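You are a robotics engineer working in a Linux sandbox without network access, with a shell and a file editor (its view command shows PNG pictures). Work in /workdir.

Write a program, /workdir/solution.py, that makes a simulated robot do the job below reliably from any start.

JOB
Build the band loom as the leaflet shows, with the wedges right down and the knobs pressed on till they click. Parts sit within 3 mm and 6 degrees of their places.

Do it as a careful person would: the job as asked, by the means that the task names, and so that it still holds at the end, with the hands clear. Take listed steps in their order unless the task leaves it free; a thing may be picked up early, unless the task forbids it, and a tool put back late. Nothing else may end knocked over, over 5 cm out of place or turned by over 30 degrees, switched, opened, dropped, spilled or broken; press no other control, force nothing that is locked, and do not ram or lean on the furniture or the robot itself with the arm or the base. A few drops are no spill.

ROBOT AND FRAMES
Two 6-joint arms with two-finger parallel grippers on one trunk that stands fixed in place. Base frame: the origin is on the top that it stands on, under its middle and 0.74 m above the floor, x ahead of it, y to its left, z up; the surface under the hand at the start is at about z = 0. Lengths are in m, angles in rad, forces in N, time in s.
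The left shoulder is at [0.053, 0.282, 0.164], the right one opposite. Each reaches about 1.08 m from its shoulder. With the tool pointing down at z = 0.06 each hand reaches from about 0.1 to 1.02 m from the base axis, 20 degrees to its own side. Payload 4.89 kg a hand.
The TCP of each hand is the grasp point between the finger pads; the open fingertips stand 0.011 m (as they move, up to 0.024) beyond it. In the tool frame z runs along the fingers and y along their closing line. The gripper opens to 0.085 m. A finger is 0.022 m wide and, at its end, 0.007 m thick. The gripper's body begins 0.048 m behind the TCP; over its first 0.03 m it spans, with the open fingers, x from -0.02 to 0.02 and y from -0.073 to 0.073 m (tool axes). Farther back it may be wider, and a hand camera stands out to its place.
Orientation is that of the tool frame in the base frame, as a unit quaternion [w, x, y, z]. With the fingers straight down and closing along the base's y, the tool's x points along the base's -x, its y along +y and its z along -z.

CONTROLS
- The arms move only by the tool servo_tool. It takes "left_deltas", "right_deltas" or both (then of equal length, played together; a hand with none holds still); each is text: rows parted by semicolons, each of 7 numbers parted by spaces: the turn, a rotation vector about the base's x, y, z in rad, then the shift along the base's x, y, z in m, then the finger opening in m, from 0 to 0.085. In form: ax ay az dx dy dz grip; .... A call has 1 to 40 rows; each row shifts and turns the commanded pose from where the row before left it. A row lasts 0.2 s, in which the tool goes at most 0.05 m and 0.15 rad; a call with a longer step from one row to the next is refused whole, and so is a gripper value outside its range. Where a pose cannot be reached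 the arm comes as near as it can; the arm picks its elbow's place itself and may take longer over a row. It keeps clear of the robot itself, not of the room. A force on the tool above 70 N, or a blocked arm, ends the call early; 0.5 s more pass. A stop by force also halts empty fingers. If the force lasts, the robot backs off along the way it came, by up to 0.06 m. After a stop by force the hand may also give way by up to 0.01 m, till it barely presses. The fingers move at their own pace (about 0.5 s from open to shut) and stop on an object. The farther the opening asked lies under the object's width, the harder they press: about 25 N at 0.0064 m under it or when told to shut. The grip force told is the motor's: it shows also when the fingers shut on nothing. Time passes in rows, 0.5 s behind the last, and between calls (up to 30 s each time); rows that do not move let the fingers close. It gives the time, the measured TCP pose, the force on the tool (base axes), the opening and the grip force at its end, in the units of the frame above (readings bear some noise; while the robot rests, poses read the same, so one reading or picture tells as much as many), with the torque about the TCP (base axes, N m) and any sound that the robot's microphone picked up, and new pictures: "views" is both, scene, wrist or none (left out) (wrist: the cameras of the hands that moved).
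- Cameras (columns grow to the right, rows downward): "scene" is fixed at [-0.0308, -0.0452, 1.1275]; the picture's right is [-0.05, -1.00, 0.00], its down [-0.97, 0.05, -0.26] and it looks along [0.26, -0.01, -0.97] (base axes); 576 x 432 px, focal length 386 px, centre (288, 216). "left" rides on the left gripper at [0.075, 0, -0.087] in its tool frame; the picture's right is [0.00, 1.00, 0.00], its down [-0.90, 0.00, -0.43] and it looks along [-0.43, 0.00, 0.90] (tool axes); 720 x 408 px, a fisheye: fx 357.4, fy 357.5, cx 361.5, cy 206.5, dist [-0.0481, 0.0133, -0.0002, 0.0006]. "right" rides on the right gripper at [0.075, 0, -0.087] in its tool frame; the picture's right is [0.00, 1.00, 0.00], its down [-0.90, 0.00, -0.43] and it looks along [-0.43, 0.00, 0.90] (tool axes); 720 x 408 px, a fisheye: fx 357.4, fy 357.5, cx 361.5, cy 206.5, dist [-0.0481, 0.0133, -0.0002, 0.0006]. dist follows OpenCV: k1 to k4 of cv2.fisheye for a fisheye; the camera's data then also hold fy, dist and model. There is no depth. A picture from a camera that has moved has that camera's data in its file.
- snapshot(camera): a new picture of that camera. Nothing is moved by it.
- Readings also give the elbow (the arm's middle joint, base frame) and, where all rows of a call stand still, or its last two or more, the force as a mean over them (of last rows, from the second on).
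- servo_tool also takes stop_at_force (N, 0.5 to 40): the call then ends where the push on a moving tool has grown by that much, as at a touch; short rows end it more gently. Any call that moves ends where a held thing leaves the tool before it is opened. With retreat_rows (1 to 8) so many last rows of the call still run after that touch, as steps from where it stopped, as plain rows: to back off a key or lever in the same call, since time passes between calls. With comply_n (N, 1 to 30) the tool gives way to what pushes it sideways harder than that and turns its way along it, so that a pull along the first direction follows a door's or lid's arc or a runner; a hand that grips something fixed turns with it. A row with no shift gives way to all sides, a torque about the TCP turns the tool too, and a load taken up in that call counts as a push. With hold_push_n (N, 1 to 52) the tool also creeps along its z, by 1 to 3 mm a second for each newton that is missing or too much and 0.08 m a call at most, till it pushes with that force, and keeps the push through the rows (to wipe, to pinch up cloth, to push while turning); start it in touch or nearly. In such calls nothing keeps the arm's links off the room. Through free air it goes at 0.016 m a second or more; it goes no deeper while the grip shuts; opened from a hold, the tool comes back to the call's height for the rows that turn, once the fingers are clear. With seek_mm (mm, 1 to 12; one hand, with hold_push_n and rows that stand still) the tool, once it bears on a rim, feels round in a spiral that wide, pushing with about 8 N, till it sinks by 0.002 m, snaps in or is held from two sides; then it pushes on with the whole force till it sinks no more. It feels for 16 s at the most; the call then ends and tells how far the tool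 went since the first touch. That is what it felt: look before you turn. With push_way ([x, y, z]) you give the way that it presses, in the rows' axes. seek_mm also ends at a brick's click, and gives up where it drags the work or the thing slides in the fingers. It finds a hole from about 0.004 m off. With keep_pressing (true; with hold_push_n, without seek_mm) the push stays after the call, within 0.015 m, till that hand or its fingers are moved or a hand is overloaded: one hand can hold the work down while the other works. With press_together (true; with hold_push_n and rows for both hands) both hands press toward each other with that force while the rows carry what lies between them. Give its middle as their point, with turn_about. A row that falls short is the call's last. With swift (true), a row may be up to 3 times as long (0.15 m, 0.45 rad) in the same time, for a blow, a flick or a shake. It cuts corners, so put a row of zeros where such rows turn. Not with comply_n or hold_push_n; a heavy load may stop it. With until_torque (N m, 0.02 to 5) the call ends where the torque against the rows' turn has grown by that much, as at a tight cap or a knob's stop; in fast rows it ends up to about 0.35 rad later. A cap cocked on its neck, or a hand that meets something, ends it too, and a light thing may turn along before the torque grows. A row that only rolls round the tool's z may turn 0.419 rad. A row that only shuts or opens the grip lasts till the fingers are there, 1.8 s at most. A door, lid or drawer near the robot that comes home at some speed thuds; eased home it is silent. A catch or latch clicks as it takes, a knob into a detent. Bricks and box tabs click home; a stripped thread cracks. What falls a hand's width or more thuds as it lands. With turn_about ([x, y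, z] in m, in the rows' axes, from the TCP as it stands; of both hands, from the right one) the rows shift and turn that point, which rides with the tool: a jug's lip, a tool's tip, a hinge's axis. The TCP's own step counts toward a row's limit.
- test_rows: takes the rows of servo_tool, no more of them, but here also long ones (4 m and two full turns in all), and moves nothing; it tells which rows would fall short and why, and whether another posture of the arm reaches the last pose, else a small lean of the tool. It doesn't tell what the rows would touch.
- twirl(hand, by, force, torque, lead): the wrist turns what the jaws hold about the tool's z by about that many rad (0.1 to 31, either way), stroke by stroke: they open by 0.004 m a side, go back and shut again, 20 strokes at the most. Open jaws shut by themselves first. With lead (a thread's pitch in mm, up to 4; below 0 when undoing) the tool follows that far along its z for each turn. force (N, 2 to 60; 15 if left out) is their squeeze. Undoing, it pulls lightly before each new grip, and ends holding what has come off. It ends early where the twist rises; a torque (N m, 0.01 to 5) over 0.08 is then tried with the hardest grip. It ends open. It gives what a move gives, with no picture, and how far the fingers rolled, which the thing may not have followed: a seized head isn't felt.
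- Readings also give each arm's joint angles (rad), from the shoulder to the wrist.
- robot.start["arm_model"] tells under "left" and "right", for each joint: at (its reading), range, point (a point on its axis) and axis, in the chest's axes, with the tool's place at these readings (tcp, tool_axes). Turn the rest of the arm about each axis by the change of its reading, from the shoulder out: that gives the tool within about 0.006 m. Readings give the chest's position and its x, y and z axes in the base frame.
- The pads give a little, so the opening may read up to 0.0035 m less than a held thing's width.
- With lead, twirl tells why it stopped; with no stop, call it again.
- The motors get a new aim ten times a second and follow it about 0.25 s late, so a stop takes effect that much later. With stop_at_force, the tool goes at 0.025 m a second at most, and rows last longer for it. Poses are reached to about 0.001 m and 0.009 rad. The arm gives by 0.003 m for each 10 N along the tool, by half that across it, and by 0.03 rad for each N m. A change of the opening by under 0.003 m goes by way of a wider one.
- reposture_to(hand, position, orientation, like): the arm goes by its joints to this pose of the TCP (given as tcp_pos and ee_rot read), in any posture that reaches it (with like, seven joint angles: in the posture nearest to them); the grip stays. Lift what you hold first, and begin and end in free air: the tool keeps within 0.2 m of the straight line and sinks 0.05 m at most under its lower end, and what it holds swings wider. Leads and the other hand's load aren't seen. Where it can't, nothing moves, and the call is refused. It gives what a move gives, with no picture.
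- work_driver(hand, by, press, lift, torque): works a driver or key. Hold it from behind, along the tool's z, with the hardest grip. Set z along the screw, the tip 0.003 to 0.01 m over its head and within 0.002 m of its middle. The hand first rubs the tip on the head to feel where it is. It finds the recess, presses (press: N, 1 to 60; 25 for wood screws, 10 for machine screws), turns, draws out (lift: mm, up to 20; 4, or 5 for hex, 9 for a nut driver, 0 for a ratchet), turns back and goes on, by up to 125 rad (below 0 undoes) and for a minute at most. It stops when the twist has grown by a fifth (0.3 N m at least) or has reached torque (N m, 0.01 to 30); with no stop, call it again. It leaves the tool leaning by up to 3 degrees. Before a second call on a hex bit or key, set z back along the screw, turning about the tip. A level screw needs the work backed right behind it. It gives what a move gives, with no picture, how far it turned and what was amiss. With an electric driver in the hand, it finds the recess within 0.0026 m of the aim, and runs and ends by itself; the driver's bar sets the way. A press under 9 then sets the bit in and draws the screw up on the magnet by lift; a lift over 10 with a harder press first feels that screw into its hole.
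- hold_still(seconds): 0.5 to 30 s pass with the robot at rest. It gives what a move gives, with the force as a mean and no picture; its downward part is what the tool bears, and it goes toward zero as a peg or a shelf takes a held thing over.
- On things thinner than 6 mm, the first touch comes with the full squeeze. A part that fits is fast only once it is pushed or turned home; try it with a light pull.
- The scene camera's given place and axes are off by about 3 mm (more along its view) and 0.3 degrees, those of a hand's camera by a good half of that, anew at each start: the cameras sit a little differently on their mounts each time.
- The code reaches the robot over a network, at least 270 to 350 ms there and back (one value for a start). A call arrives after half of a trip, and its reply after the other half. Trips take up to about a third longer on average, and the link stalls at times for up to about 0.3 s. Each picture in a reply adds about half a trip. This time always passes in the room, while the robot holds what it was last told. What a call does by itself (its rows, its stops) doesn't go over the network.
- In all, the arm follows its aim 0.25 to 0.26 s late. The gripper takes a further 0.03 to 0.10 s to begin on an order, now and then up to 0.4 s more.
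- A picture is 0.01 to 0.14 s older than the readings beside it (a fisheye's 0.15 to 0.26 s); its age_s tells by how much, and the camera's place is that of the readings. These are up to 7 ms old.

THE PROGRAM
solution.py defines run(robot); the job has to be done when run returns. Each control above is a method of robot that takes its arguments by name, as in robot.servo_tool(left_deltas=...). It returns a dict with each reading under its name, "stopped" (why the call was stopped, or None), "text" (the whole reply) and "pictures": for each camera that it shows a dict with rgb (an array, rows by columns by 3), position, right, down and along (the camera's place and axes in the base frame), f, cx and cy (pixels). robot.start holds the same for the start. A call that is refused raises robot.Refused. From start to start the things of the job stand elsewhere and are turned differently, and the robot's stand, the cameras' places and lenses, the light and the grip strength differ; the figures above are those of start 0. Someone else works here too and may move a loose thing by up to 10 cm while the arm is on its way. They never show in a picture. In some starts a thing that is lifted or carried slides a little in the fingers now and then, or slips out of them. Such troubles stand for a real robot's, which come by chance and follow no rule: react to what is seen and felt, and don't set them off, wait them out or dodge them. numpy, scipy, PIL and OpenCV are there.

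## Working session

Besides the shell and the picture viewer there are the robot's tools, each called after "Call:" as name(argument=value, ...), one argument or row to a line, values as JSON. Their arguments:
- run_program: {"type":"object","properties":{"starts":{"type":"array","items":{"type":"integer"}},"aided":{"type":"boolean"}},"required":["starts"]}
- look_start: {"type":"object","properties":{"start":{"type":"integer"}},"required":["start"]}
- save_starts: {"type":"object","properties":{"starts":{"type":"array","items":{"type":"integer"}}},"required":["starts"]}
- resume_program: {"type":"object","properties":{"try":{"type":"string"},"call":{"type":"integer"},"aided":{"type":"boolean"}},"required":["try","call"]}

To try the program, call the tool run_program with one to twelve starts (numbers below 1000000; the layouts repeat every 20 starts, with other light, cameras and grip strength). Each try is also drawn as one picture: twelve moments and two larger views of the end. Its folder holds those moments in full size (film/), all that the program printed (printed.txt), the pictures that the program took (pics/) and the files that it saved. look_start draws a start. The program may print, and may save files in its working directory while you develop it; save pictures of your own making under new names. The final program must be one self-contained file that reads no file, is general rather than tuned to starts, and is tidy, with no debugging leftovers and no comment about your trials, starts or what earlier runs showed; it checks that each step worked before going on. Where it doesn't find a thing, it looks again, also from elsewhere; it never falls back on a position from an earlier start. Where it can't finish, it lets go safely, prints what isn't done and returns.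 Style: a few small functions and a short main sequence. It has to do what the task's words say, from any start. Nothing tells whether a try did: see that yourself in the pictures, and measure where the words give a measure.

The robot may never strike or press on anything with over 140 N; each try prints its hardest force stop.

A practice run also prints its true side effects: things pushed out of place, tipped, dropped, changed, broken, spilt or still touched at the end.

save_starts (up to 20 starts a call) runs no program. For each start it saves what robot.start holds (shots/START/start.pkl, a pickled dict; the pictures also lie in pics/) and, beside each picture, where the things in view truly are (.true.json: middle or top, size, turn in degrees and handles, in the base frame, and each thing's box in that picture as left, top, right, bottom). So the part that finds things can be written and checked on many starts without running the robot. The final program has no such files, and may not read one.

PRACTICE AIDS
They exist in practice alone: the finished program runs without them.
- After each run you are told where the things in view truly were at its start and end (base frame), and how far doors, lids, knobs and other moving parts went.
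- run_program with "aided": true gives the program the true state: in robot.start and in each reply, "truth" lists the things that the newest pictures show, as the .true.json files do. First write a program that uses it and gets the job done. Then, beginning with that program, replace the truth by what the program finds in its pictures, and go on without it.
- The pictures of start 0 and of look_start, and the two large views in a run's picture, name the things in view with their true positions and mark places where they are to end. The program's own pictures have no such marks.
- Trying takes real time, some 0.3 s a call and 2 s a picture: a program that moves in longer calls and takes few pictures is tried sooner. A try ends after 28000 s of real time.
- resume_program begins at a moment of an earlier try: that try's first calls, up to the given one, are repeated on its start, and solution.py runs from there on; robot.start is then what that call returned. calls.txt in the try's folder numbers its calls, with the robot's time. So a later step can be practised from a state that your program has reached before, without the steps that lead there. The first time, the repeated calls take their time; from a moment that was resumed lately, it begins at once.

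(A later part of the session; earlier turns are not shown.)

```bash
cd /workdir && cat src/e_*.py src/f_*.py
```

```text
# ---------------------------------------------------------------- finding things anywhere on the table

LOW, HIGH = np.array([0.0, -0.92, -0.005]), np.array([0.64, 0.68, 0.095])  # the space that is searched
GOOD_FIT, FAIR_FIT = 0.42, 0.3
LOOSE = (0.5, 0.5, 3), (5, 5, 0.5)  # degrees and mm by which a thing may be off where it was seen or put
LOOSENESS = {WEDGE: ((2, 2, 8), (3, 3, 1))}


class Volume:
    """For each point over the table, how well all the views agree on each colour there."""

    def __init__(self, views, voxel=5 * MM):
        self.views, self.voxel, self.size = views, voxel, np.rint((HIGH - LOW) / voxel).astype(int) + 1
        self.points = (np.indices(self.size).reshape(3, -1).T * voxel + LOW).astype(np.float32)
        total, count = np.zeros((TABLE, len(self.points)), np.float32), np.zeros(len(self.points), np.float32)
        for view in views:
            pixels = view.project(self.points)
            seen = np.flatnonzero(view.shows(pixels))
            total[:, seen] += [sample(np.log(layer + 0.1), pixels[seen]) for layer in view.colours[:TABLE]]
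            count[seen] += 1
        inner = ((self.points > LOW + voxel / 2) & (self.points < HIGH - voxel / 2)).all(1)
        self.values = (np.exp(total / np.maximum(count, 1)) - 0.1) * np.minimum(count / 2, 1) * inner

    def nearest(self, T):
        return sorted(self.views, key=lambda view: norm(view.camera[:2, 3] - T[:2, 3]))[:4]

    def mean_at(self, colour, T, points):
        scaled = ((T[:, :3] - np.c_[np.zeros((3, 3)), LOW - self.voxel / 2]) / self.voxel).astype(np.float32)
        index = (scaled.reshape(-1, 4) @ np.c_[points, np.ones(len(points))].T.astype(np.float32)).astype(np.int32)
        x, y, z = (np.clip(index[axis::3], 0, self.size[axis] - 1) for axis in range(3))
        return self.values[colour].take((x * self.size[1] + y) * self.size[2] + z).mean(1)

    def erase(self, shape, T):
        """Takes out what a known thing accounts for."""
        corners = apply(T, lattice(shape.low - 5 * MM, shape.high + 5 * MM, 1))
        near = np.flatnonzero(inside(self.points, np.array([[corners.min(0), corners.max(0)]], np.float32)))
        self.values[:, near[inside(apply(inv(T), self.points[near]), shape.boxes, 4 * MM)]] = 0

    def match(self, shape, T, every=1):
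        """For each pose, how well the colours fill the shape and keep out of the space around it."""
        core = [self.mean_at(colour, T, points[::every]) for colour, points in shape.core.items()]
        return (core[0] + np.mean(core, 0)) / 2 - 0.8 * self.mean_at(shape.colour, T, shape.halo[::every])

    def proposals(self, shape, rest, count, tries=12000):
        """Likely poses of the shape: lying as the rest (z, pitch, roll) says or, with none, in any way."""
        numbers = np.c_[np.zeros((tries, 3)), Rotation.random(tries, RANDOM).as_euler('ZYX')]
        free = np.array([1, 1, 0, 1, 0, 0] if rest else [1] * 6)
        if rest:
            numbers[:, free == 0] = rest
        anchors = apply(poses(numbers), RANDOM.choice(shape.core[shape.colour], tries)[:, None])[:, 0]
        weights = self.values[shape.colour].astype(float) ** 4 + 1e-12
        if rest:
            weights *= np.abs(self.points[:, 2] - min(np.percentile(anchors[:, 2], 80), 0.08)) < self.voxel
        cells = self.points[RANDOM.choice(len(weights), tries, p=weights / weights.sum())]
        numbers[:, :3] += (cells - anchors) * free[:3]
        starts = distinct(numbers[np.argsort(-self.match(shape, poses(numbers), 3))], shape, 20 * MM, 30)
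        spread = np.array([8 * MM, 8 * MM, 6 * MM, 0.15, 0.2, 0.3]) * free
        best = climb(lambda rows: self.match(shape, poses(rows)), starts, spread, 8, 16 if rest else 40)
        return poses(distinct(best, shape, 10 * MM, count))


def distinct(numbers, shape, apart, count):
    """The first rows of poses that put the shape in different places."""
    marks = apply(poses(numbers[:2000]), np.array([shape.low, shape.high]))
    kept, left = [], np.ones(len(marks), bool)
    while left.any() and len(kept) < count:
        kept.append(left.argmax())
        left &= norm(marks - marks[kept[-1]], axis=-1).max(1) > apart
    return numbers[kept]


def best_fit(shape, candidates, volume, others, freedom):
    """Fits each candidate to the nearest views; gives the one that matches best in edges and colour."""
    fits = [fit(shape, T, volume.nearest(T), others, freedom) for T in candidates]
    match = volume.match(shape, np.array([found.pose for found in fits]))
    best = np.argmax(match + [2 * found.quality for found in fits])
    return fits[best]._replace(quality=fits[best].quality * ramp(match[best], 0.15, 0.1))


def likeliest(shape, rests, count, volume):
    """The poses, lying as one of the rests, that match the colours best."""
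    candidates = np.concatenate([volume.proposals(shape, rest, count) for rest in rests])
    match = volume.match(shape, candidates)
    order = np.argsort(-match)[:count]
    candidates = candidates[order[match[order] >= match.max() - 0.2]]
    if shape is BEAM:  # only its edges tell which end has the stub
        return np.concatenate(candidates[:, None] @ HALF_TURNS)
    return candidates


def search(shape, volume, others, hints=()):
    """The best fit of the shape: at one of the hints, else at rest anywhere, else lying in any way."""
    flat, found = freedom_of([0, 0, 3], [4, 4, 0.5]), Fit(None, -1, 0)
    if len(hints):
        found = best_fit(shape, hints, volume, others, flat)
    for rests, count, freedom in (STANDS[shape] + RESTS.get(shape, []), 5, flat), ([None], 8, freedom_of([5] * 3, [3] * 3)):
        if found.quality < GOOD_FIT and (rests[0] or shape not in (BASE, RACK, CRADLE)):
            other = best_fit(shape, likeliest(shape, rests, count, volume), volume, others, freedom)
            found = max(found, other, key=lambda one: one.quality)
    return found


def calibrate(T, views):
    """Corrects where each hand's camera sits, from views (by hand) of the base at about T.
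    Gives the base's pose and the corrections."""
    base_freedom, camera_freedom = freedom_of([0, 0, 3], [5, 5, 0.1]), freedom_of([0.2] * 3, [2] * 3)
    system = []
    for index, seen in enumerate(views.values()):
        for view in seen:
            alone = fit(BASE, T, [view], [], freedom_of([0.5, 0.5, 1], [4, 4, 3]))
            if alone.quality < 0.3:
                continue
            rows, contrast = edge_profiles(BASE, alone.pose, view, [], 3)
            offsets, weights = nearest_edges(contrast, 1.0)
            turn, arm = view.camera[:3, :3], T[:3, 3] - view.camera[:3, 3]
            carried = np.block([[turn, np.zeros((3, 3))], [np.cross(turn.T, arm).T, turn]])
            columns = np.zeros((len(rows), 18))
            columns[:, :6] = rows @ base_freedom
            columns[:, 6 + 6 * index:12 + 6 * index] = -rows @ carried @ camera_freedom
            system.append(np.c_[columns, offsets + rows @ twist_between(T, alone.pose), weights / 4])
    if len(system) < 4:
        raise Trouble('the base was not seen well enough to set the cameras')
    system = np.vstack(system)
    step = np.zeros(18)
    for width in (20, 3, 1):
        step += solve(system[:, :18], system[:, 18] - system[:, :18] @ step, system[:, 19], -step, width)
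    corrections = [moved(np.eye(4), camera_freedom @ step[6 + 6 * index:12 + 6 * index]) for index in range(2)]
    return moved(T, base_freedom @ step[:6]), dict(zip(views, corrections))



# ---------------------------------------------------------------- where a hand can go

HANDS = {'left': 1, 'right': -1}
HOVER = 0.05  # how far over a grasp the hand comes and leaves
CELL, CORNER, CELLS = 2 * MM, np.array([-0.2, -1.1]), (550, 1000)  # the grid of height maps
FLOOR = np.dstack([*np.indices(CELLS) * CELL + CORNER[:, None, None], np.zeros(CELLS)]).astype(np.float32)
MARGINS, HEADROOM = np.array([[0, 4, 8, 16], [-5, 4, 8, 16]]) * MM
HAND_BALLS = np.array([[0, 0, -160], [60, 0, -100], [0, 40, -60], [0, -40, -60], [0, 20, 0], [0, -20, 0]]) * MM
BALL = np.array([[0, 0, -50], [40, 0, -30], [-40, 0, -30], [0, 40, -30], [0, -40, -30]]) * MM


def parked(hand):
    return pose(0.42, 0.42 * HANDS[hand], 0.35) @ DOWN


def links_of(hand, tools):
    """For tool poses: points along the arm (3 foot, 5 upper arm, 5 forearm, 2 wrist, 6 hand), the yaw that
    the tool has within the wrist's range, and the joints' slack (below 0 out of reach, from 1 on at ease)."""
    wrist = tools[:, :3, 3] - 0.242 * tools[:, :3, 2]
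    foot = np.array([0.06, 0.42 * HANDS[hand], 0.164]) + 0 * wrist
    x, y, _ = (wrist - foot).T
    turn = np.arctan2(y, x) + HANDS[hand] * np.arcsin(0.134 / np.maximum(np.hypot(x, y), 0.134))
    ahead = np.c_[np.cos(turn), np.sin(turn), 0 * turn]
    inward = HANDS[hand] * np.cross(ahead, UP)
    axis = unit(np.cross(tools[:, :3, 2], np.cross(UP, ahead)))
    hinge = wrist - 0.1 * axis - 0.134 * inward
    span = norm(hinge - foot, axis=1)
    rise = np.arctan2((hinge - foot) @ UP, ((hinge - foot) * ahead).sum(1))
    rise += np.arccos(np.clip((0.425 ** 2 + span ** 2 - 0.392 ** 2) / (2 * 0.425 * span), -1, 1))
    elbow = foot + 0.425 * (np.cos(rise)[:, None] * ahead + np.sin(rise)[:, None] * UP)
    roll = np.arccos(np.clip(-(tools[:, :3, 0] * axis).sum(1), -1, 1))
    slack = np.min([np.hypot(x, y) - 0.16, span - 0.18, 0.79 - span, (2.95 - roll) / 5], 0) / 0.08
    points = [*np.linspace(foot - 0.14 * UP, foot, 3), *np.linspace(foot, elbow, 5) + 0.138 * inward,
              *np.linspace(elbow, hinge, 5), wrist - 0.1 * axis, wrist, *apply(tools, HAND_BALLS).swapaxes(0, 1)]
    return np.stack(points, 1), turn + wrapped(np.arctan2(-tools[:, 1, 0], -tools[:, 0, 0]) - turn), slack


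def gap(points, others):
    """The least distance between two sets of points, for each row of them."""
    squares = (points ** 2).sum(-1)[..., None] - 2 * points @ others.swapaxes(-1, -2)
    return np.sqrt(np.abs(squares + (others ** 2).sum(-1)[..., None, :]).min((-1, -2)))


def ease(hand, tools, terrain):
    """The slack of the joints and of the arm's distance to itself, the parked arm, the pole and the terrain."""
    points, _, slack = links_of(hand, tools)
    other, = set(HANDS) - {hand}
    distances = [gap(points[:, 14:], points[:, :7]) - 0.125,
                 gap(points[:, 6:], links_of(other, parked(other)[None])[0]) - 0.14,
                 norm(points[..., :2], axis=-1).min(1) - 0.08,
                 -terrain.lifts(points[:, 11:15, None] + BALL)[..., -1].max(1)]
    return np.minimum(slack, np.min(distances, 0) / 0.05)


def cells_of(points):
    return np.clip(((points[..., :2] - CORNER) / CELL).astype(np.int32), 0, np.int32(CELLS) - 1)


def heights_of(solids):
    heights = np.zeros(CELLS, np.float32)
    corners = [apply(T, lattice(*box, 1)) for shape, T in solids for box in shape.boxes]
    for points in sorted(corners, key=lambda points: points[:, 2].max()):
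        cv2.fillConvexPoly(heights, cv2.convexHull(cells_of(points)[:, ::-1].copy()), points[:, 2].max())
    return heights


def grown(heights, margin):
    size = 2 * round(margin / CELL) + 1
    return cv2.dilate(heights, cv2.getStructuringElement(cv2.MORPH_ELLIPSE, (size, size)))


def floor_maps(views):
    """For each cell: whether any view shows the bare table there, and how much lighter it is just behind."""
    bare, rise, count = np.zeros((3, *CELLS), np.float32)
    for view in views:
        pixels = view.project(FLOOR)
        shown, light = view.shows(pixels), sample(view.image[..., 2].copy(), pixels)
        bare = np.maximum(bare, sample(view.colours[TABLE], pixels) * shown)
        both = shown[6:] & shown[:-6]
        rise[3:-3] += np.clip(light[6:] - light[:-6], -0.15, 0.15) * both
        count[3:-3] += both
    return bare > 0.4, rise / np.maximum(count, 2) * (np.abs(FLOOR[..., 1]) < 0.89)


def leaflet_heights(rise):
    """A height map of the two leaflets, which slope up from the longest steps from table to paper."""
    edge = lattice((0, -0.21, 0), (0, 0.21, 0), 10 * MM)
    starts = lattice((0.42, -0.5, 0, -0.3, 0, 0), (0.6, 0.8, 0, 0.3, 0, 0), [5 * MM, 0.05, 1, 0.025, 1, 1])
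    heights = np.zeros(CELLS, np.float32)

    def score(numbers):
        return rise[tuple(np.moveaxis(cells_of(apply(poses(numbers), edge)), -1, 0))].mean(1)

    for _ in range(2):
        best = pose(*climb(score, starts[np.argsort(-score(starts))[:5]], np.array([3 * MM, 0.03, 0, 0.015, 0, 0]))[0])
        behind, aside, _ = np.moveaxis(apply(inv(best), FLOOR), -1, 0)
        heights[:] = np.maximum(heights, np.minimum((behind + 5 * MM) * 1.45, 0.27) * (np.abs(aside) < 0.25))
        starts = starts[np.abs(starts[:, 1] - best[1, 3]) > 0.4]
    return heights


class Terrain:
    """Height maps of the ground and the solids on it, grown by each of the margins."""

    def __init__(self, ground, solids):
        heights = np.maximum(ground, heights_of(solids))
        layers = np.dstack([grown(heights, margin) for margin in MARGINS]).reshape(-1, len(MARGINS))
        self.layers = np.maximum(layers + (layers > 0) * HEADROOM, 0).astype(np.float32)

    def lifts(self, points):
        """For each set of points, how far it must rise to clear the terrain by each margin."""
        cells = cells_of(points)
        return (self.layers.take(cells[..., 0] * CELLS[1] + cells[..., 1], 0) - points[..., 2:]).max(-2)


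def strain(hand, tools, opening, terrain):
    """What it costs to have the hand at each pose: lean, reach and nearness to things; inf where it can't."""
    costs = np.full(len(tools), np.inf)
    lean, tilt = np.arccos(np.clip(-tools[:, 2, 2], -1, 1)), np.abs(tools[:, 2, 1])
    some = np.flatnonzero((lean < 62 * DEG) & (tilt < 0.6))
    slack = np.minimum(ease(hand, tools[some], terrain), ease(hand, raised(tools[some], HOVER), terrain))
    some, slack = some[slack > 0], slack[slack > 0]
    near = terrain.lifts(apply(tools[some], hand_hull(opening))) > 0
    across = np.maximum(-HANDS[hand] * tools[some, 1, 3], 0)
    total = 2 * lean[some] + 5 * tilt[some] + 2 * np.maximum(1 - slack, 0) + 3 * across + near @ [0, 3, 1, 0.5]
    costs[some] = np.where(near[:, 0], np.inf, total)
    return costs


def route(hand, start, goal, hull, terrain, keep_low):
    """Tool poses from the start to the goal: up, along a bent line just over the terrain, and down.
    With keep_low it goes round things rather than over them."""
    ends = np.array([start, goal])
    first, last = np.c_[ends[:, :3, 3], links_of(hand, ends)[1],
                        Rotation.from_matrix((ends @ DOWN)[:, :3, :3]).as_euler('ZYX')[:, 1:]]

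    def paths(bends, count, window=3):
        share = np.linspace(0, 1, count)[:, None]
        numbers = first + share * (last - first) + np.zeros((len(bends), 1, 1))
        numbers[..., :4] += np.sin(np.pi * share * [1, 2]) @ bends.reshape(-1, 2, 4)
        tools = poses(numbers) @ DOWN
        points = apply(tools, hull)
        lift = np.maximum(terrain.lifts(points)[..., -2 if keep_low else -1], 8 * MM - points[..., 2].min(-1))
        height = tools[..., 2, 3] + maximum_filter1d(np.maximum(lift, 0), window)
        tools[..., 2, 3] = np.minimum(np.maximum.accumulate(height, 1),
                                      np.maximum.accumulate(height[:, ::-1], 1)[:, ::-1])
        slack = np.minimum(ease(hand, tools.reshape(-1, 4, 4), terrain).reshape(height.shape),
                           (norm(points[..., :2], axis=-1).min(-1) - 0.035) / 0.02)
        return tools, slack, norm(np.diff(numbers, axis=1) * [1, 1, 1, 0.1, 0, 0], axis=-1).sum(1)

    def score(bends):
        tools, slack, length = paths(bends, 24)
        return 20 * np.minimum(slack - 0.15, 0).mean(1) - length - (30 if keep_low else 1) * tools[..., 2, 3].mean(1)

    bend = np.zeros((1, 8))
    if keep_low or paths(bend, 40)[1].min() < 0:
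        spread = np.array([0.05, 0.05, 0.01, 0.3, 0.02, 0.02, 0, 0.2])
        starts = RANDOM.normal(size=(120, 8)) * spread * np.linspace(0, 2, 120)[:, None]
        bend = climb(score, starts[np.argsort(-score(starts))[:3]], spread / 2, rounds=6, tries=16)[:1]
    stride = 3 if keep_low else 5
    tools, slack, _ = paths(bend, stride * int(paths(bend, 24)[2][0] / (stride * 0.007) + 1) + 1, 2 * stride + 1)
    if slack.min() < min(0, *slack[0, [0, -1]]) - 0.3:
        raise Trouble(f'no way was found for the {hand} arm')
    return [*tools[0, ::stride], goal]
```

```bash
cd /workdir && cat src/g_*.py src/h_*.py src/i_*.py
```

```text
# ---------------------------------------------------------------- how the parts are held and where they belong

Grasp = namedtuple('Grasp', 'tool width opening')
Plan = namedtuple('Plan', 'cost hand grasp source_turn target_turn')


def grasps(tips, width, opening, leans=(0, 20, -20), yaw=0):
    """Grasps in a part's frame, with the fingertips at tips (mm), leaning (degrees) about their closing line."""
    return [Grasp(pose(*np.multiply(tips, MM), yaw * DEG, lean * DEG) @ flip @ DOWN @ pose(z=-finger_tip(width * MM)),
                  width * MM, opening * MM) for lean in leans for flip in HALF_TURNS]


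GRASPS = {
    BASE: [grasp for x in (-88, 88) for y in (-34, 34) for grasp in grasps((x, y, 16), 30, 46, [0])],
    SIDE: grasps((0, 0, 40), 14, 36),
    WEDGE: (grasps((0, 0, 61), 8, 28, [0]) + grasps((0, 0, 66), 8, 28, (20, -20, 45, -45))
            + grasps((0, -4.5, 56), 20, 34, [45], 90)),
    BEAM: grasps((0, 0, -7), 22, 36, [0]) + grasps((0, 0, -5), 22, 36, (20, -20)),
    KNOB: grasps((3, 0, -5), 39, 51, [0]) + grasps((-1.3, 0, -7.8), 39, 51, [-45]) + grasps((5, 0, 0), 39, 53, [-90]),
    HEDDLE: grasps((0, 0, 67), 12, 32),
    SHUTTLE: grasps((0, 0, 14), 11, 22, (0, 20, -20, 40, -40))}
PINCHES = {y: grasps((84.5, y * 67.5, 44), 30, 58, [0], 90) for y in (-1, 1)}  # of a knob against its side
TURNS = {BASE: HALF_TURNS[:1], BEAM: HALF_TURNS[:1],  # the turns that leave a shape the same
         KNOB: np.array([flip @ pose(roll=roll * DEG) for flip in HALF_TURNS for roll in range(0, 360, 20)])}


def turns_of(shape):
    return TURNS.get(shape, HALF_TURNS)


class Place:
    """Where a part belongs in the base's frame (mm, degrees), and how far out and up from there it begins
    to go in (entry) and is looked at before (hover)."""

    def __init__(self, shape, x, y, z, yaw, entry, hover):
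        self.shape, self.home = shape, pose(x * MM, y * MM, z * MM, yaw * DEG)
        self.entry, self.hover = (pose(np.sign(x) * out * MM, 0, up * MM) @ self.home for out, up in (entry, hover))
        self.way = unit(self.home[:3, 3] - self.entry[:3, 3])
        self.overshoot = (1 if shape is KNOB else 3) * MM


STEPS = [[Place(SIDE, x, 0, 0, 90, (42, 0), (56, 8)) for x in (-72, 72)],
         [Place(WEDGE, x, y, 10, 90, (0, 25), (6, 34)) for x in (-84, 84) for y in (-34, 34)],
         [Place(BEAM, 0, y, 52, 0, (0, 26), (0, 35)) for y in (-92, 92)],
         [Place(KNOB, 92.7, y, 52, 0, (20, 0), (30, 0)) for y in (-92, 92)],
         [Place(HEDDLE, 0, 0, 33, 0, (0, 29), (0, 44))],
         [Place(SHUTTLE, 0, -62, 45.5, 0, (0, 21), (0, 30))]]
SITE = Shape(block(-144, 144, -114, 114, 0, 66))  # the room that the building takes


def grasp_costs(choices, turns, places, terrain):
    """The strain by place, hand, grasp and turn."""
    turned = (places[:, None] @ turns).reshape(-1, 4, 4)
    costs = [[strain(hand, turned @ grasp.tool, grasp.opening, terrain) for grasp in choices] for hand in HANDS]
    return np.reshape(costs, (2, len(choices), len(places), len(turns))).transpose(2, 0, 1, 3)


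def costs_at(shape, places, terrain):
    """The strain by place, hand and grasp, with the shape turned as suits best."""
    return grasp_costs(GRASPS[shape], turns_of(shape), places, terrain).min(-1)


@lru_cache
def meets_loom(place):
    """By grasp and turn, whether the hand at the place would meet the parts of the steps before."""
    base, earlier = pose(0.3), itertools.takewhile(lambda step: place not in step, STEPS)
    terrain = Terrain(0, [(BASE, base)] + [(other.shape, base @ other.home) for step in earlier for other in step])
    homes = base @ place.home @ turns_of(place.shape)
    return np.array([terrain.lifts(apply(homes @ grasp.tool, hand_hull(grasp.opening)))[:, 0] > -2 * MM
                     for grasp in GRASPS[place.shape]])


def costs_into(place, bases, terrain):
    """The strain of setting a part in the place, by the base's pose, hand and grasp."""
    choices = GRASPS[place.shape], turns_of(place.shape)
    costs = np.maximum(*(grasp_costs(*choices, bases @ T, terrain) for T in (place.hover, place.home)))
    return np.where(meets_loom(place), np.inf, costs).min(-1)


def plan_move(shape, source, targets, terrain):
    """The best hand and grasp to take the shape from the source through the targets."""
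    turns = turns_of(shape)
    costs = grasp_costs(GRASPS[shape], turns, np.array([source, *targets]), terrain)
    plans = []
    for (h, hand), (g, grasp) in itertools.product(enumerate(HANDS), enumerate(GRASPS[shape])):
        first, last = (links_of(hand, T @ turns @ grasp.tool)[1] for T in (source, targets[-1]))
        total = costs[0, h, g][:, None] + costs[1:, h, g].max(0) + 0.5 * np.abs(first[:, None] - last)
        a, b = np.unravel_index(total.argmin(), total.shape)
        plans.append(Plan(total[a, b], hand, grasp, turns[a], turns[b]))
    return min(plans, key=lambda plan: plan.cost)


def overlaps(shape, T, other, places, margin=8 * MM):
    """For each of the other's places, whether the shape at T stands within the margin of it."""
    points = apply(inv(places) @ T, shape.outline)
    points[..., 2] = other.middle[2]
    return inside(points, np.array([[other.low, other.high]]), margin).any(-1)


def free_spot(shape, first, onward, near, terrain):
    """A spot on the table near a point, with grasps that also suit the costs (by hand and grasp) of the
    first pick and of the onward move."""
    numbers = RANDOM.uniform([0.1, -0.8, 0, -np.pi, 0, 0], [0.52, 0.6, 0, np.pi, 0, 0], (15000, 6))
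    numbers[:, [2, 4, 5]] = RANDOM.choice(STANDS[shape], len(numbers))
    spots = poses(numbers)
    crowded = terrain.lifts(apply(spots, shape.outline) * [1, 1, 0]) > 0
    costs = 8 * norm(spots[:, :2, 3] - near[:2], axis=1) + crowded @ [100, 100, 5, 2]
    some = np.argsort(costs + RANDOM.uniform(0, 3, len(costs)))[:300]
    there = costs_at(shape, spots[some], terrain)
    costs = (costs[some] + (first + there).min((1, 2)) + np.minimum((there + onward).min((1, 2)), 20)
             + np.minimum(there, 10).mean((1, 2)))
    if costs.min() > 100:
        raise Trouble(f'there is no way to move the {NAMES[shape]}')
    return spots[some[costs.argmin()]]


def drag_path(start, sites, count=8):
    """The base's poses on the straight way to each of the sites."""
    ends = np.array([[*T[:3, 3], heading(start) + wrapped(heading(T) - heading(start)), 0, 0] for T in [start, *sites]])
    return poses(np.linspace(ends[0], ends[1:], count, axis=1))


def room_costs(base, sites, loose, terrain):
    """For each site, what it costs to drag the base there and to clear the way and the room."""
    swept, shifts = drag_path(base, sites)[:, 1:], np.abs(sites - base)[:, :2]
    dragged = shifts.max((1, 2)) > 1e-6
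    costs = 1.5 * dragged + 15 * norm(shifts[..., 3], axis=1) + 1.7 * norm(shifts[..., 0], axis=1)
    costs += (terrain.lifts(apply(sites, SITE.outline[::2]) * [1, 1, 0]) > 0) @ [100, 20, 2, 1]
    costs += 100 * (terrain.lifts(apply(swept, BASE.outline[::3]) * [1, 1, 0])[..., 1] > 0).any(1)
    for shape, T in loose:
        in_way = overlaps(shape, T, BASE, swept).any(1) & dragged
        costs += np.maximum(in_way * (4 if shape is SIDE else 2), overlaps(shape, T, SITE, sites))
    return costs


def work_costs(sites, sources, terrain):
    """For each site, the strain of all the steps there."""
    costs = [grasp_costs(pinches, TURNS[BASE], sites, terrain).min((1, 2, 3)) for pinches in PINCHES.values()]
    for step in STEPS:
        shape = step[0].shape
        first = np.minimum(costs_at(shape, np.array([T for kind, T in sources if kind is shape]), terrain), 8).min(0)
        costs += [(costs_into(place, sites, terrain) + (shape is not KNOB) * first).min((1, 2)) for place in step]
    return 0.5 * np.minimum(costs, 100).sum(0)


def choose_site(base, loose, sources, terrain):
    """Where the base is best built on: near where it is, with room and reach for every step and few of
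    the loose things in the way. The terrain holds neither them nor the base."""
    def score(numbers):
        return -room_costs(base, poses(numbers), loose, terrain) - work_costs(poses(numbers), sources, terrain)

    spread = np.array([0.06, 0.09, 0, 0.9, 0, 0])
    numbers = [*base[:3, 3], heading(base), 0, 0] + RANDOM.normal(size=(4000, 6)) * spread * (np.arange(4000) > 0)[:, None]
    costs = room_costs(base, poses(numbers), loose, terrain)
    numbers = numbers[np.union1d(np.argsort(costs + RANDOM.uniform(0, 20, len(costs)))[:160], 0)]
    return pose(*climb(score, numbers[np.argsort(-score(numbers))[:4]], spread / 6, rounds=3, tries=10)[0])


# ---------------------------------------------------------------- moving an arm

STILL = [np.zeros(6)]


class Arm:
    """One arm with its readings, its camera and the thing that it holds."""

    def __init__(self, robot, hand):
        self.robot, self.hand = robot, hand
        self.correction, self.opening = np.eye(4), 0.085
        self.held = self.grasp = self.offset = self.source = None
        self.read(robot.start)
        self.mount = inv(self.tool) @ camera_pose(robot.start['pictures'][hand])

    def read(self, reply):
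        self.tool = pose(*reply[self.hand + '_tcp_pos'])
        self.tool[:3, :3] = Rotation.from_quat(np.roll(reply[self.hand + '_ee_rot'], -1)).as_matrix()
        self.width = reply[self.hand + '_width']

    def send(self, twists, **options):
        """Plays the rows, and checks that what was held is still in the hand."""
        rows = '; '.join(' '.join(f'{number:.6f}' for number in [*twist, self.opening]) for twist in twists)
        reply = self.robot.servo_tool(**{self.hand + '_deltas': rows}, **options)
        self.read(reply)
        if self.held:
            self.held.pose = self.tool @ self.offset
            if self.width < self.grasp.width - 5 * MM:
                thing, self.held = self.held, None
                raise Trouble(f'the {NAMES[thing.shape]} slipped out of the hand')
        return reply

    def twists(self, path, step):
        """Rows along the path, of at most the step in length."""
        rows = []
        for a, b in zip([self.tool, *path], path):
            twist = twist_between(a, b)
            count = int(max(norm(twist[3:]) / step, norm(twist[:3]) / 0.14)) + 1
            rows += [twist / count] * count
        return rows

    def follow(self, path, step=0.04):
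        rows = self.twists(path, step) + STILL * 2
        for first in range(0, len(rows), 40):
            stopped = self.send(rows[first:first + 40])['stopped']
            if stopped:
                raise Trouble(f'the {self.hand} arm was stopped: {stopped}')
        error = twist_between(self.tool, path[-1])
        if norm(error[3:]) > 8 * MM or norm(error[:3]) > 3 * DEG:
            raise Trouble(f'the {self.hand} arm fell short')

    def settle(self, goal, way):
        """Brings the held thing to the goal, and takes up what the arm is off in yaw and across the way."""
        self.follow([goal @ inv(self.offset)], 0.01)
        for _ in range(6):
            error = twist_between(self.held.pose, goal)
            shift = error[3:] - way * (error[3:] @ way)
            if norm(shift) < 0.3 * MM and abs(error[2]) < 0.2 * DEG:
                break
            self.send([0.8 * np.r_[0, 0, error[2], shift]] + STILL)

    def push(self, shift, step, force=6):
        """Shifts the tool till it meets the force; gives the distance that was left."""
        goal = pose(*shift) @ self.tool
        self.send(self.twists([goal], max(step, norm(shift) / 39)), stop_at_force=force)
        return (goal[:3, 3] - self.tool[:3, 3]) @ unit(shift)

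    def grip(self, opening):
        self.opening = opening
        return self.send(STILL)

    def release(self):
        """Lets go and rises clear."""
        opening, self.held, self.grasp = self.grasp.opening, None, None
        self.grip(opening)
        self.follow([raised(self.tool, HOVER)], 0.02)

    def view(self):
        picture = self.robot.snapshot(camera=self.hand)['pictures'][self.hand]
        return View(picture, self.tool, self.width, self.correction)


# ---------------------------------------------------------------- what is known of the table, and looking at it

INVENTORY = [BASE, KNOB, KNOB, SHUTTLE, WEDGE, WEDGE, WEDGE, WEDGE, SIDE, SIDE, RACK, HEDDLE, BEAM, BEAM, CRADLE]
SURVEY = {'left': [(0.47, 0.42), (0.35, 0.3), (0.47, 0.16), (0.33, 0.08)],
          'right': [(0.47, -0.58), (0.35, -0.5), (0.47, -0.34), (0.33, -0.22), (0.47, -0.08)]}  # camera's x and y


class Thing:
    """A part or holder: its pose, whether that was seen, and the place that it fills."""

    def __init__(self, shape):
        self.shape, self.pose, self.place = shape, None, None
        self.seen, self.clicked, self.moves = False, False, 0


def levelled(shape, T):
    """A round part's pose with its z turned upward about its axis."""
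    if shape not in (BEAM, KNOB) or abs(T[2, 0]) > 0.95:
        return T
    return T @ pose(roll=np.arctan2(-T[2, 1], T[2, 2]))


def deviation(shape, T, home):
    """How far (m, rad) the shape at T is from home, and T turned to match it."""
    turned = levelled(shape, T) @ turns_of(shape)
    twists = np.array([twist_between(home, one) for one in turned])
    best = norm(twists[:, :3], axis=1).argmin()
    distance = norm(np.diff(apply(np.array([home, turned[best]]), shape.middle[None]), axis=0))
    return distance, norm(twists[best, :3]), turned[best]


class Bench:
    """The two arms and the things on the table."""

    def __init__(self, robot):
        self.robot, self.arms = robot, {hand: Arm(robot, hand) for hand in HANDS}
        self.arm = self.arms['right']
        self.things = [Thing(shape) for shape in INVENTORY]
        self.base = self.focus = self.things[0]  # the focus is the thing in work
        self.site, self.explored, self.has_room = None, False, False
        self.fixed, self.clutter = np.full(CELLS, 0.27, np.float32), np.zeros(CELLS, np.float32)

    def all(self, shape):
        return [thing for thing in self.things if thing.shape is shape and thing.pose is not None]

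    def loose(self):
        return [thing for thing in self.things if thing.shape not in (BASE, RACK, CRADLE) and not thing.place]

    def free_places(self):
        return [place for place in sum(STEPS, []) if place not in [thing.place for thing in self.things]]

    def fills(self, thing, place):
        """Whether the thing's pose is that of the place; if so, it is turned to match it."""
        distance, angle, turned = deviation(thing.shape, thing.pose, self.base.pose @ place.home)
        if distance > (9 if thing.shape is KNOB and not thing.clicked else 3) * MM or angle > 6 * DEG:
            return False
        thing.pose = turned
        return True

    def solids(self, *without):
        return [(thing.shape, thing.pose) for thing in self.things if thing.pose is not None and thing not in without]

    def terrain(self, *without, also=()):
        return Terrain(np.maximum(self.fixed, self.clutter), self.solids(*without) + list(also))

    def use(self, hand):
        """The arm of that hand, with the other one parked."""
        if self.arm.hand != hand:
            self.park()
            self.arm = self.arms[hand]
        return self.arm

    def park(self):
        self.travel(parked(self.arm.hand))

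    def travel(self, goal):
        arm = self.arm
        hull = hand_hull(arm.grasp.width if arm.held else arm.opening)
        if arm.held:
            hull = np.vstack([hull, apply(arm.offset, arm.held.shape.outline)])
        path = route(arm.hand, arm.tool, goal, hull, self.terrain(arm.held), bool(arm.held))
        arm.follow(path, 0.03 if arm.held else 0.045)

    def view_from(self, hand, tool):
        self.use(hand).opening = 0.085
        self.travel(tool)
        return self.arm.view()

    def survey(self, scatter=0.0):
        """Views from high above that cover the table, by hand."""
        views = {}
        for hand in sorted(HANDS, key=lambda hand: hand != self.arm.hand):
            spots = SURVEY[hand] + RANDOM.uniform(0, scatter, (len(SURVEY[hand]), 2))
            cameras = [pose(x, y, 0.49, -np.pi / 2, 0, np.pi) for x, y in spots]
            views[hand] = [self.view_from(hand, camera @ inv(self.arms[hand].mount)) for camera in cameras]
        return views

    def viewpoints(self, hand, point, distance, count):
        """Tool poses that turn the camera on the point from different sides, and the share of sides in reach."""
        aim = apply(self.arms[hand].mount, distance * UP[None])[0]
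        numbers = np.c_[np.tile(point, (200, 1)), RANDOM.uniform([-np.pi, -10 * DEG, 0], [np.pi, 20 * DEG, 0], (200, 3))]
        tools = poses(numbers) @ DOWN @ pose(*-aim)
        tools = tools[strain(hand, tools, 0.085, self.terrain()) < 2.5]
        order = np.argsort(links_of(hand, tools)[1])
        chosen = order[(np.linspace(0.1, 0.9, count) * len(order)).astype(int)] if len(order) else order
        return tools[chosen], len(order) / 200

    def look_around(self, point, distance, count):
        options = {hand: self.viewpoints(hand, point, distance, count) for hand in HANDS}
        hand = max(HANDS, key=lambda hand: options[hand][1] + 0.3 * (hand == self.arm.hand))
        return [self.view_from(hand, tool) for tool in options[hand][0]]

    def move(self, thing, T):
        """Notes a thing's new pose; the parts on the base go along with it."""
        if thing is self.base and thing.pose is not None:
            for part in self.things:
                if part.place:
                    part.pose = T @ inv(thing.pose) @ part.pose
        thing.pose = T

    def refit(self, thing, views, turns=(0, 0, 3), shifts=(5, 5, 0.3), least=FAIR_FIT):
        """Fits the thing near where it is believed to be; tells whether it is there."""
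        found = fit(thing.shape, thing.pose, views, self.solids(thing), freedom_of(turns, shifts))
        if found.quality > least:
            self.move(thing, found.pose)
        return found.quality > least

    def hints(self, shape):
        """Poses that the things found so far suggest for the shape."""
        wedges = np.array([thing.pose[:2, 3] for thing in self.all(WEDGE)])
        if shape is RACK and len(wedges) > 1:
            x, y = np.linalg.svd(wedges - wedges.mean(0))[2][0]
            return pose(*wedges.mean(0), 0, np.arctan2(y, x)) @ HALF_TURNS @ pose(y=37.5 * MM)
        if shape is HEDDLE:
            return [rack.pose @ pose(0, 32.5 * MM, 8 * MM) for rack in self.all(RACK)]
        if shape is BEAM:
            return [beam.pose @ pose(y=y * MM) for beam in self.all(BEAM) if beam.seen for y in (-55, 55)]
        if shape is CRADLE:
            return [pose(*beam.pose[:2, 3], 0, heading(beam.pose)) for beam in self.all(BEAM)]
        return []

    def locate(self, views, things):
        """Checks the things against the views, and searches for those that aren't where they were."""
        volume = Volume(views)
        for thing in things:
            thing.seen = thing.pose is not None and self.refit(
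                thing, volume.nearest(thing.pose), *LOOSENESS.get(thing.shape, LOOSE), least=GOOD_FIT)
        for thing in self.things:
            if thing.seen:
                volume.erase(thing.shape, thing.pose)
        for thing in things:
            if not thing.seen:
                others = [(other.shape, other.pose) for other in self.things if other.seen]
                found = search(thing.shape, volume, others, self.hints(thing.shape))
                thing.seen = found.quality > GOOD_FIT
                if thing.seen or thing.pose is None:
                    self.move(thing, levelled(thing.shape, found.pose))
                    volume.erase(thing.shape, thing.pose)
        self.clutter *= grown(heights_of(self.solids()), 25 * MM) == 0

    def look_again(self, point):
        """Looks round the point from close by, and locates the base and the loose things that were near it."""
        views = self.look_around(point * [1, 1, 0], 0.28, 3)
        near = [thing for thing in self.things if not thing.place
                and norm((thing.pose[:3, 3] - point)[:2]) < (0.2 if thing is self.base else 0.12)]
        if views:
            self.locate(views, sorted(near, key=lambda thing: (thing is not self.base, thing is not self.focus)))

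    def map_ground(self, views):
        """Notes what else there is: the leaflets, the robot's feet, the wall, and anything unknown as a block."""
        bare, rise = floor_maps(views)
        x, y, _ = np.moveaxis(FLOOR, -1, 0)
        self.fixed = leaflet_heights(rise)
        self.fixed[(np.hypot(x, y) < 0.05) | (np.hypot(x - 0.06, np.abs(y) - 0.42) < 0.08)] = 0.1
        self.fixed[y < min(-0.62, min(T[1, 3] for _, T in self.solids()) - 0.13)] = 0.2
        unknown = ~bare & (grown(self.fixed, 16 * MM) == 0) & (grown(heights_of(self.solids()), 25 * MM) == 0)
        self.clutter = 0.125 * cv2.morphologyEx(unknown.astype(np.float32), cv2.MORPH_OPEN, np.ones((4, 4)))

    def explore(self):
        """Finds everything, and sets the cameras right on the base."""
        for arm in self.arms.values():
            self.arm = arm
            arm.follow([raised(arm.tool, 0.08), raised(parked(arm.hand), 0.03), parked(arm.hand)])
        views = self.survey()
        everything = sum(views.values(), [])
        self.base.pose = search(BASE, Volume(everything, 8 * MM), []).pose
        self.fixed = np.minimum(self.fixed, np.float32(0.1))
        close = {}
        for hand in sorted(HANDS, key=lambda hand: hand != self.arm.hand):
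            tools = self.viewpoints(hand, self.base.pose[:3, 3], 0.27, 3)[0]
            close[hand] = [self.view_from(hand, tool) for tool in tools]
        self.base.pose, corrections = calibrate(self.base.pose, {hand: views[hand] + close[hand] for hand in HANDS})
        for hand, arm in self.arms.items():
            arm.correction = corrections[hand]
            for view in views[hand] + close[hand]:
                view.camera = view.camera @ arm.correction
        everything += sum(close.values(), [])
        self.locate(everything, self.things)
        self.map_ground(everything)
        for thing in self.things:
            if not thing.seen:
                self.look_again(thing.pose[:3, 3])
        self.explored = True
```

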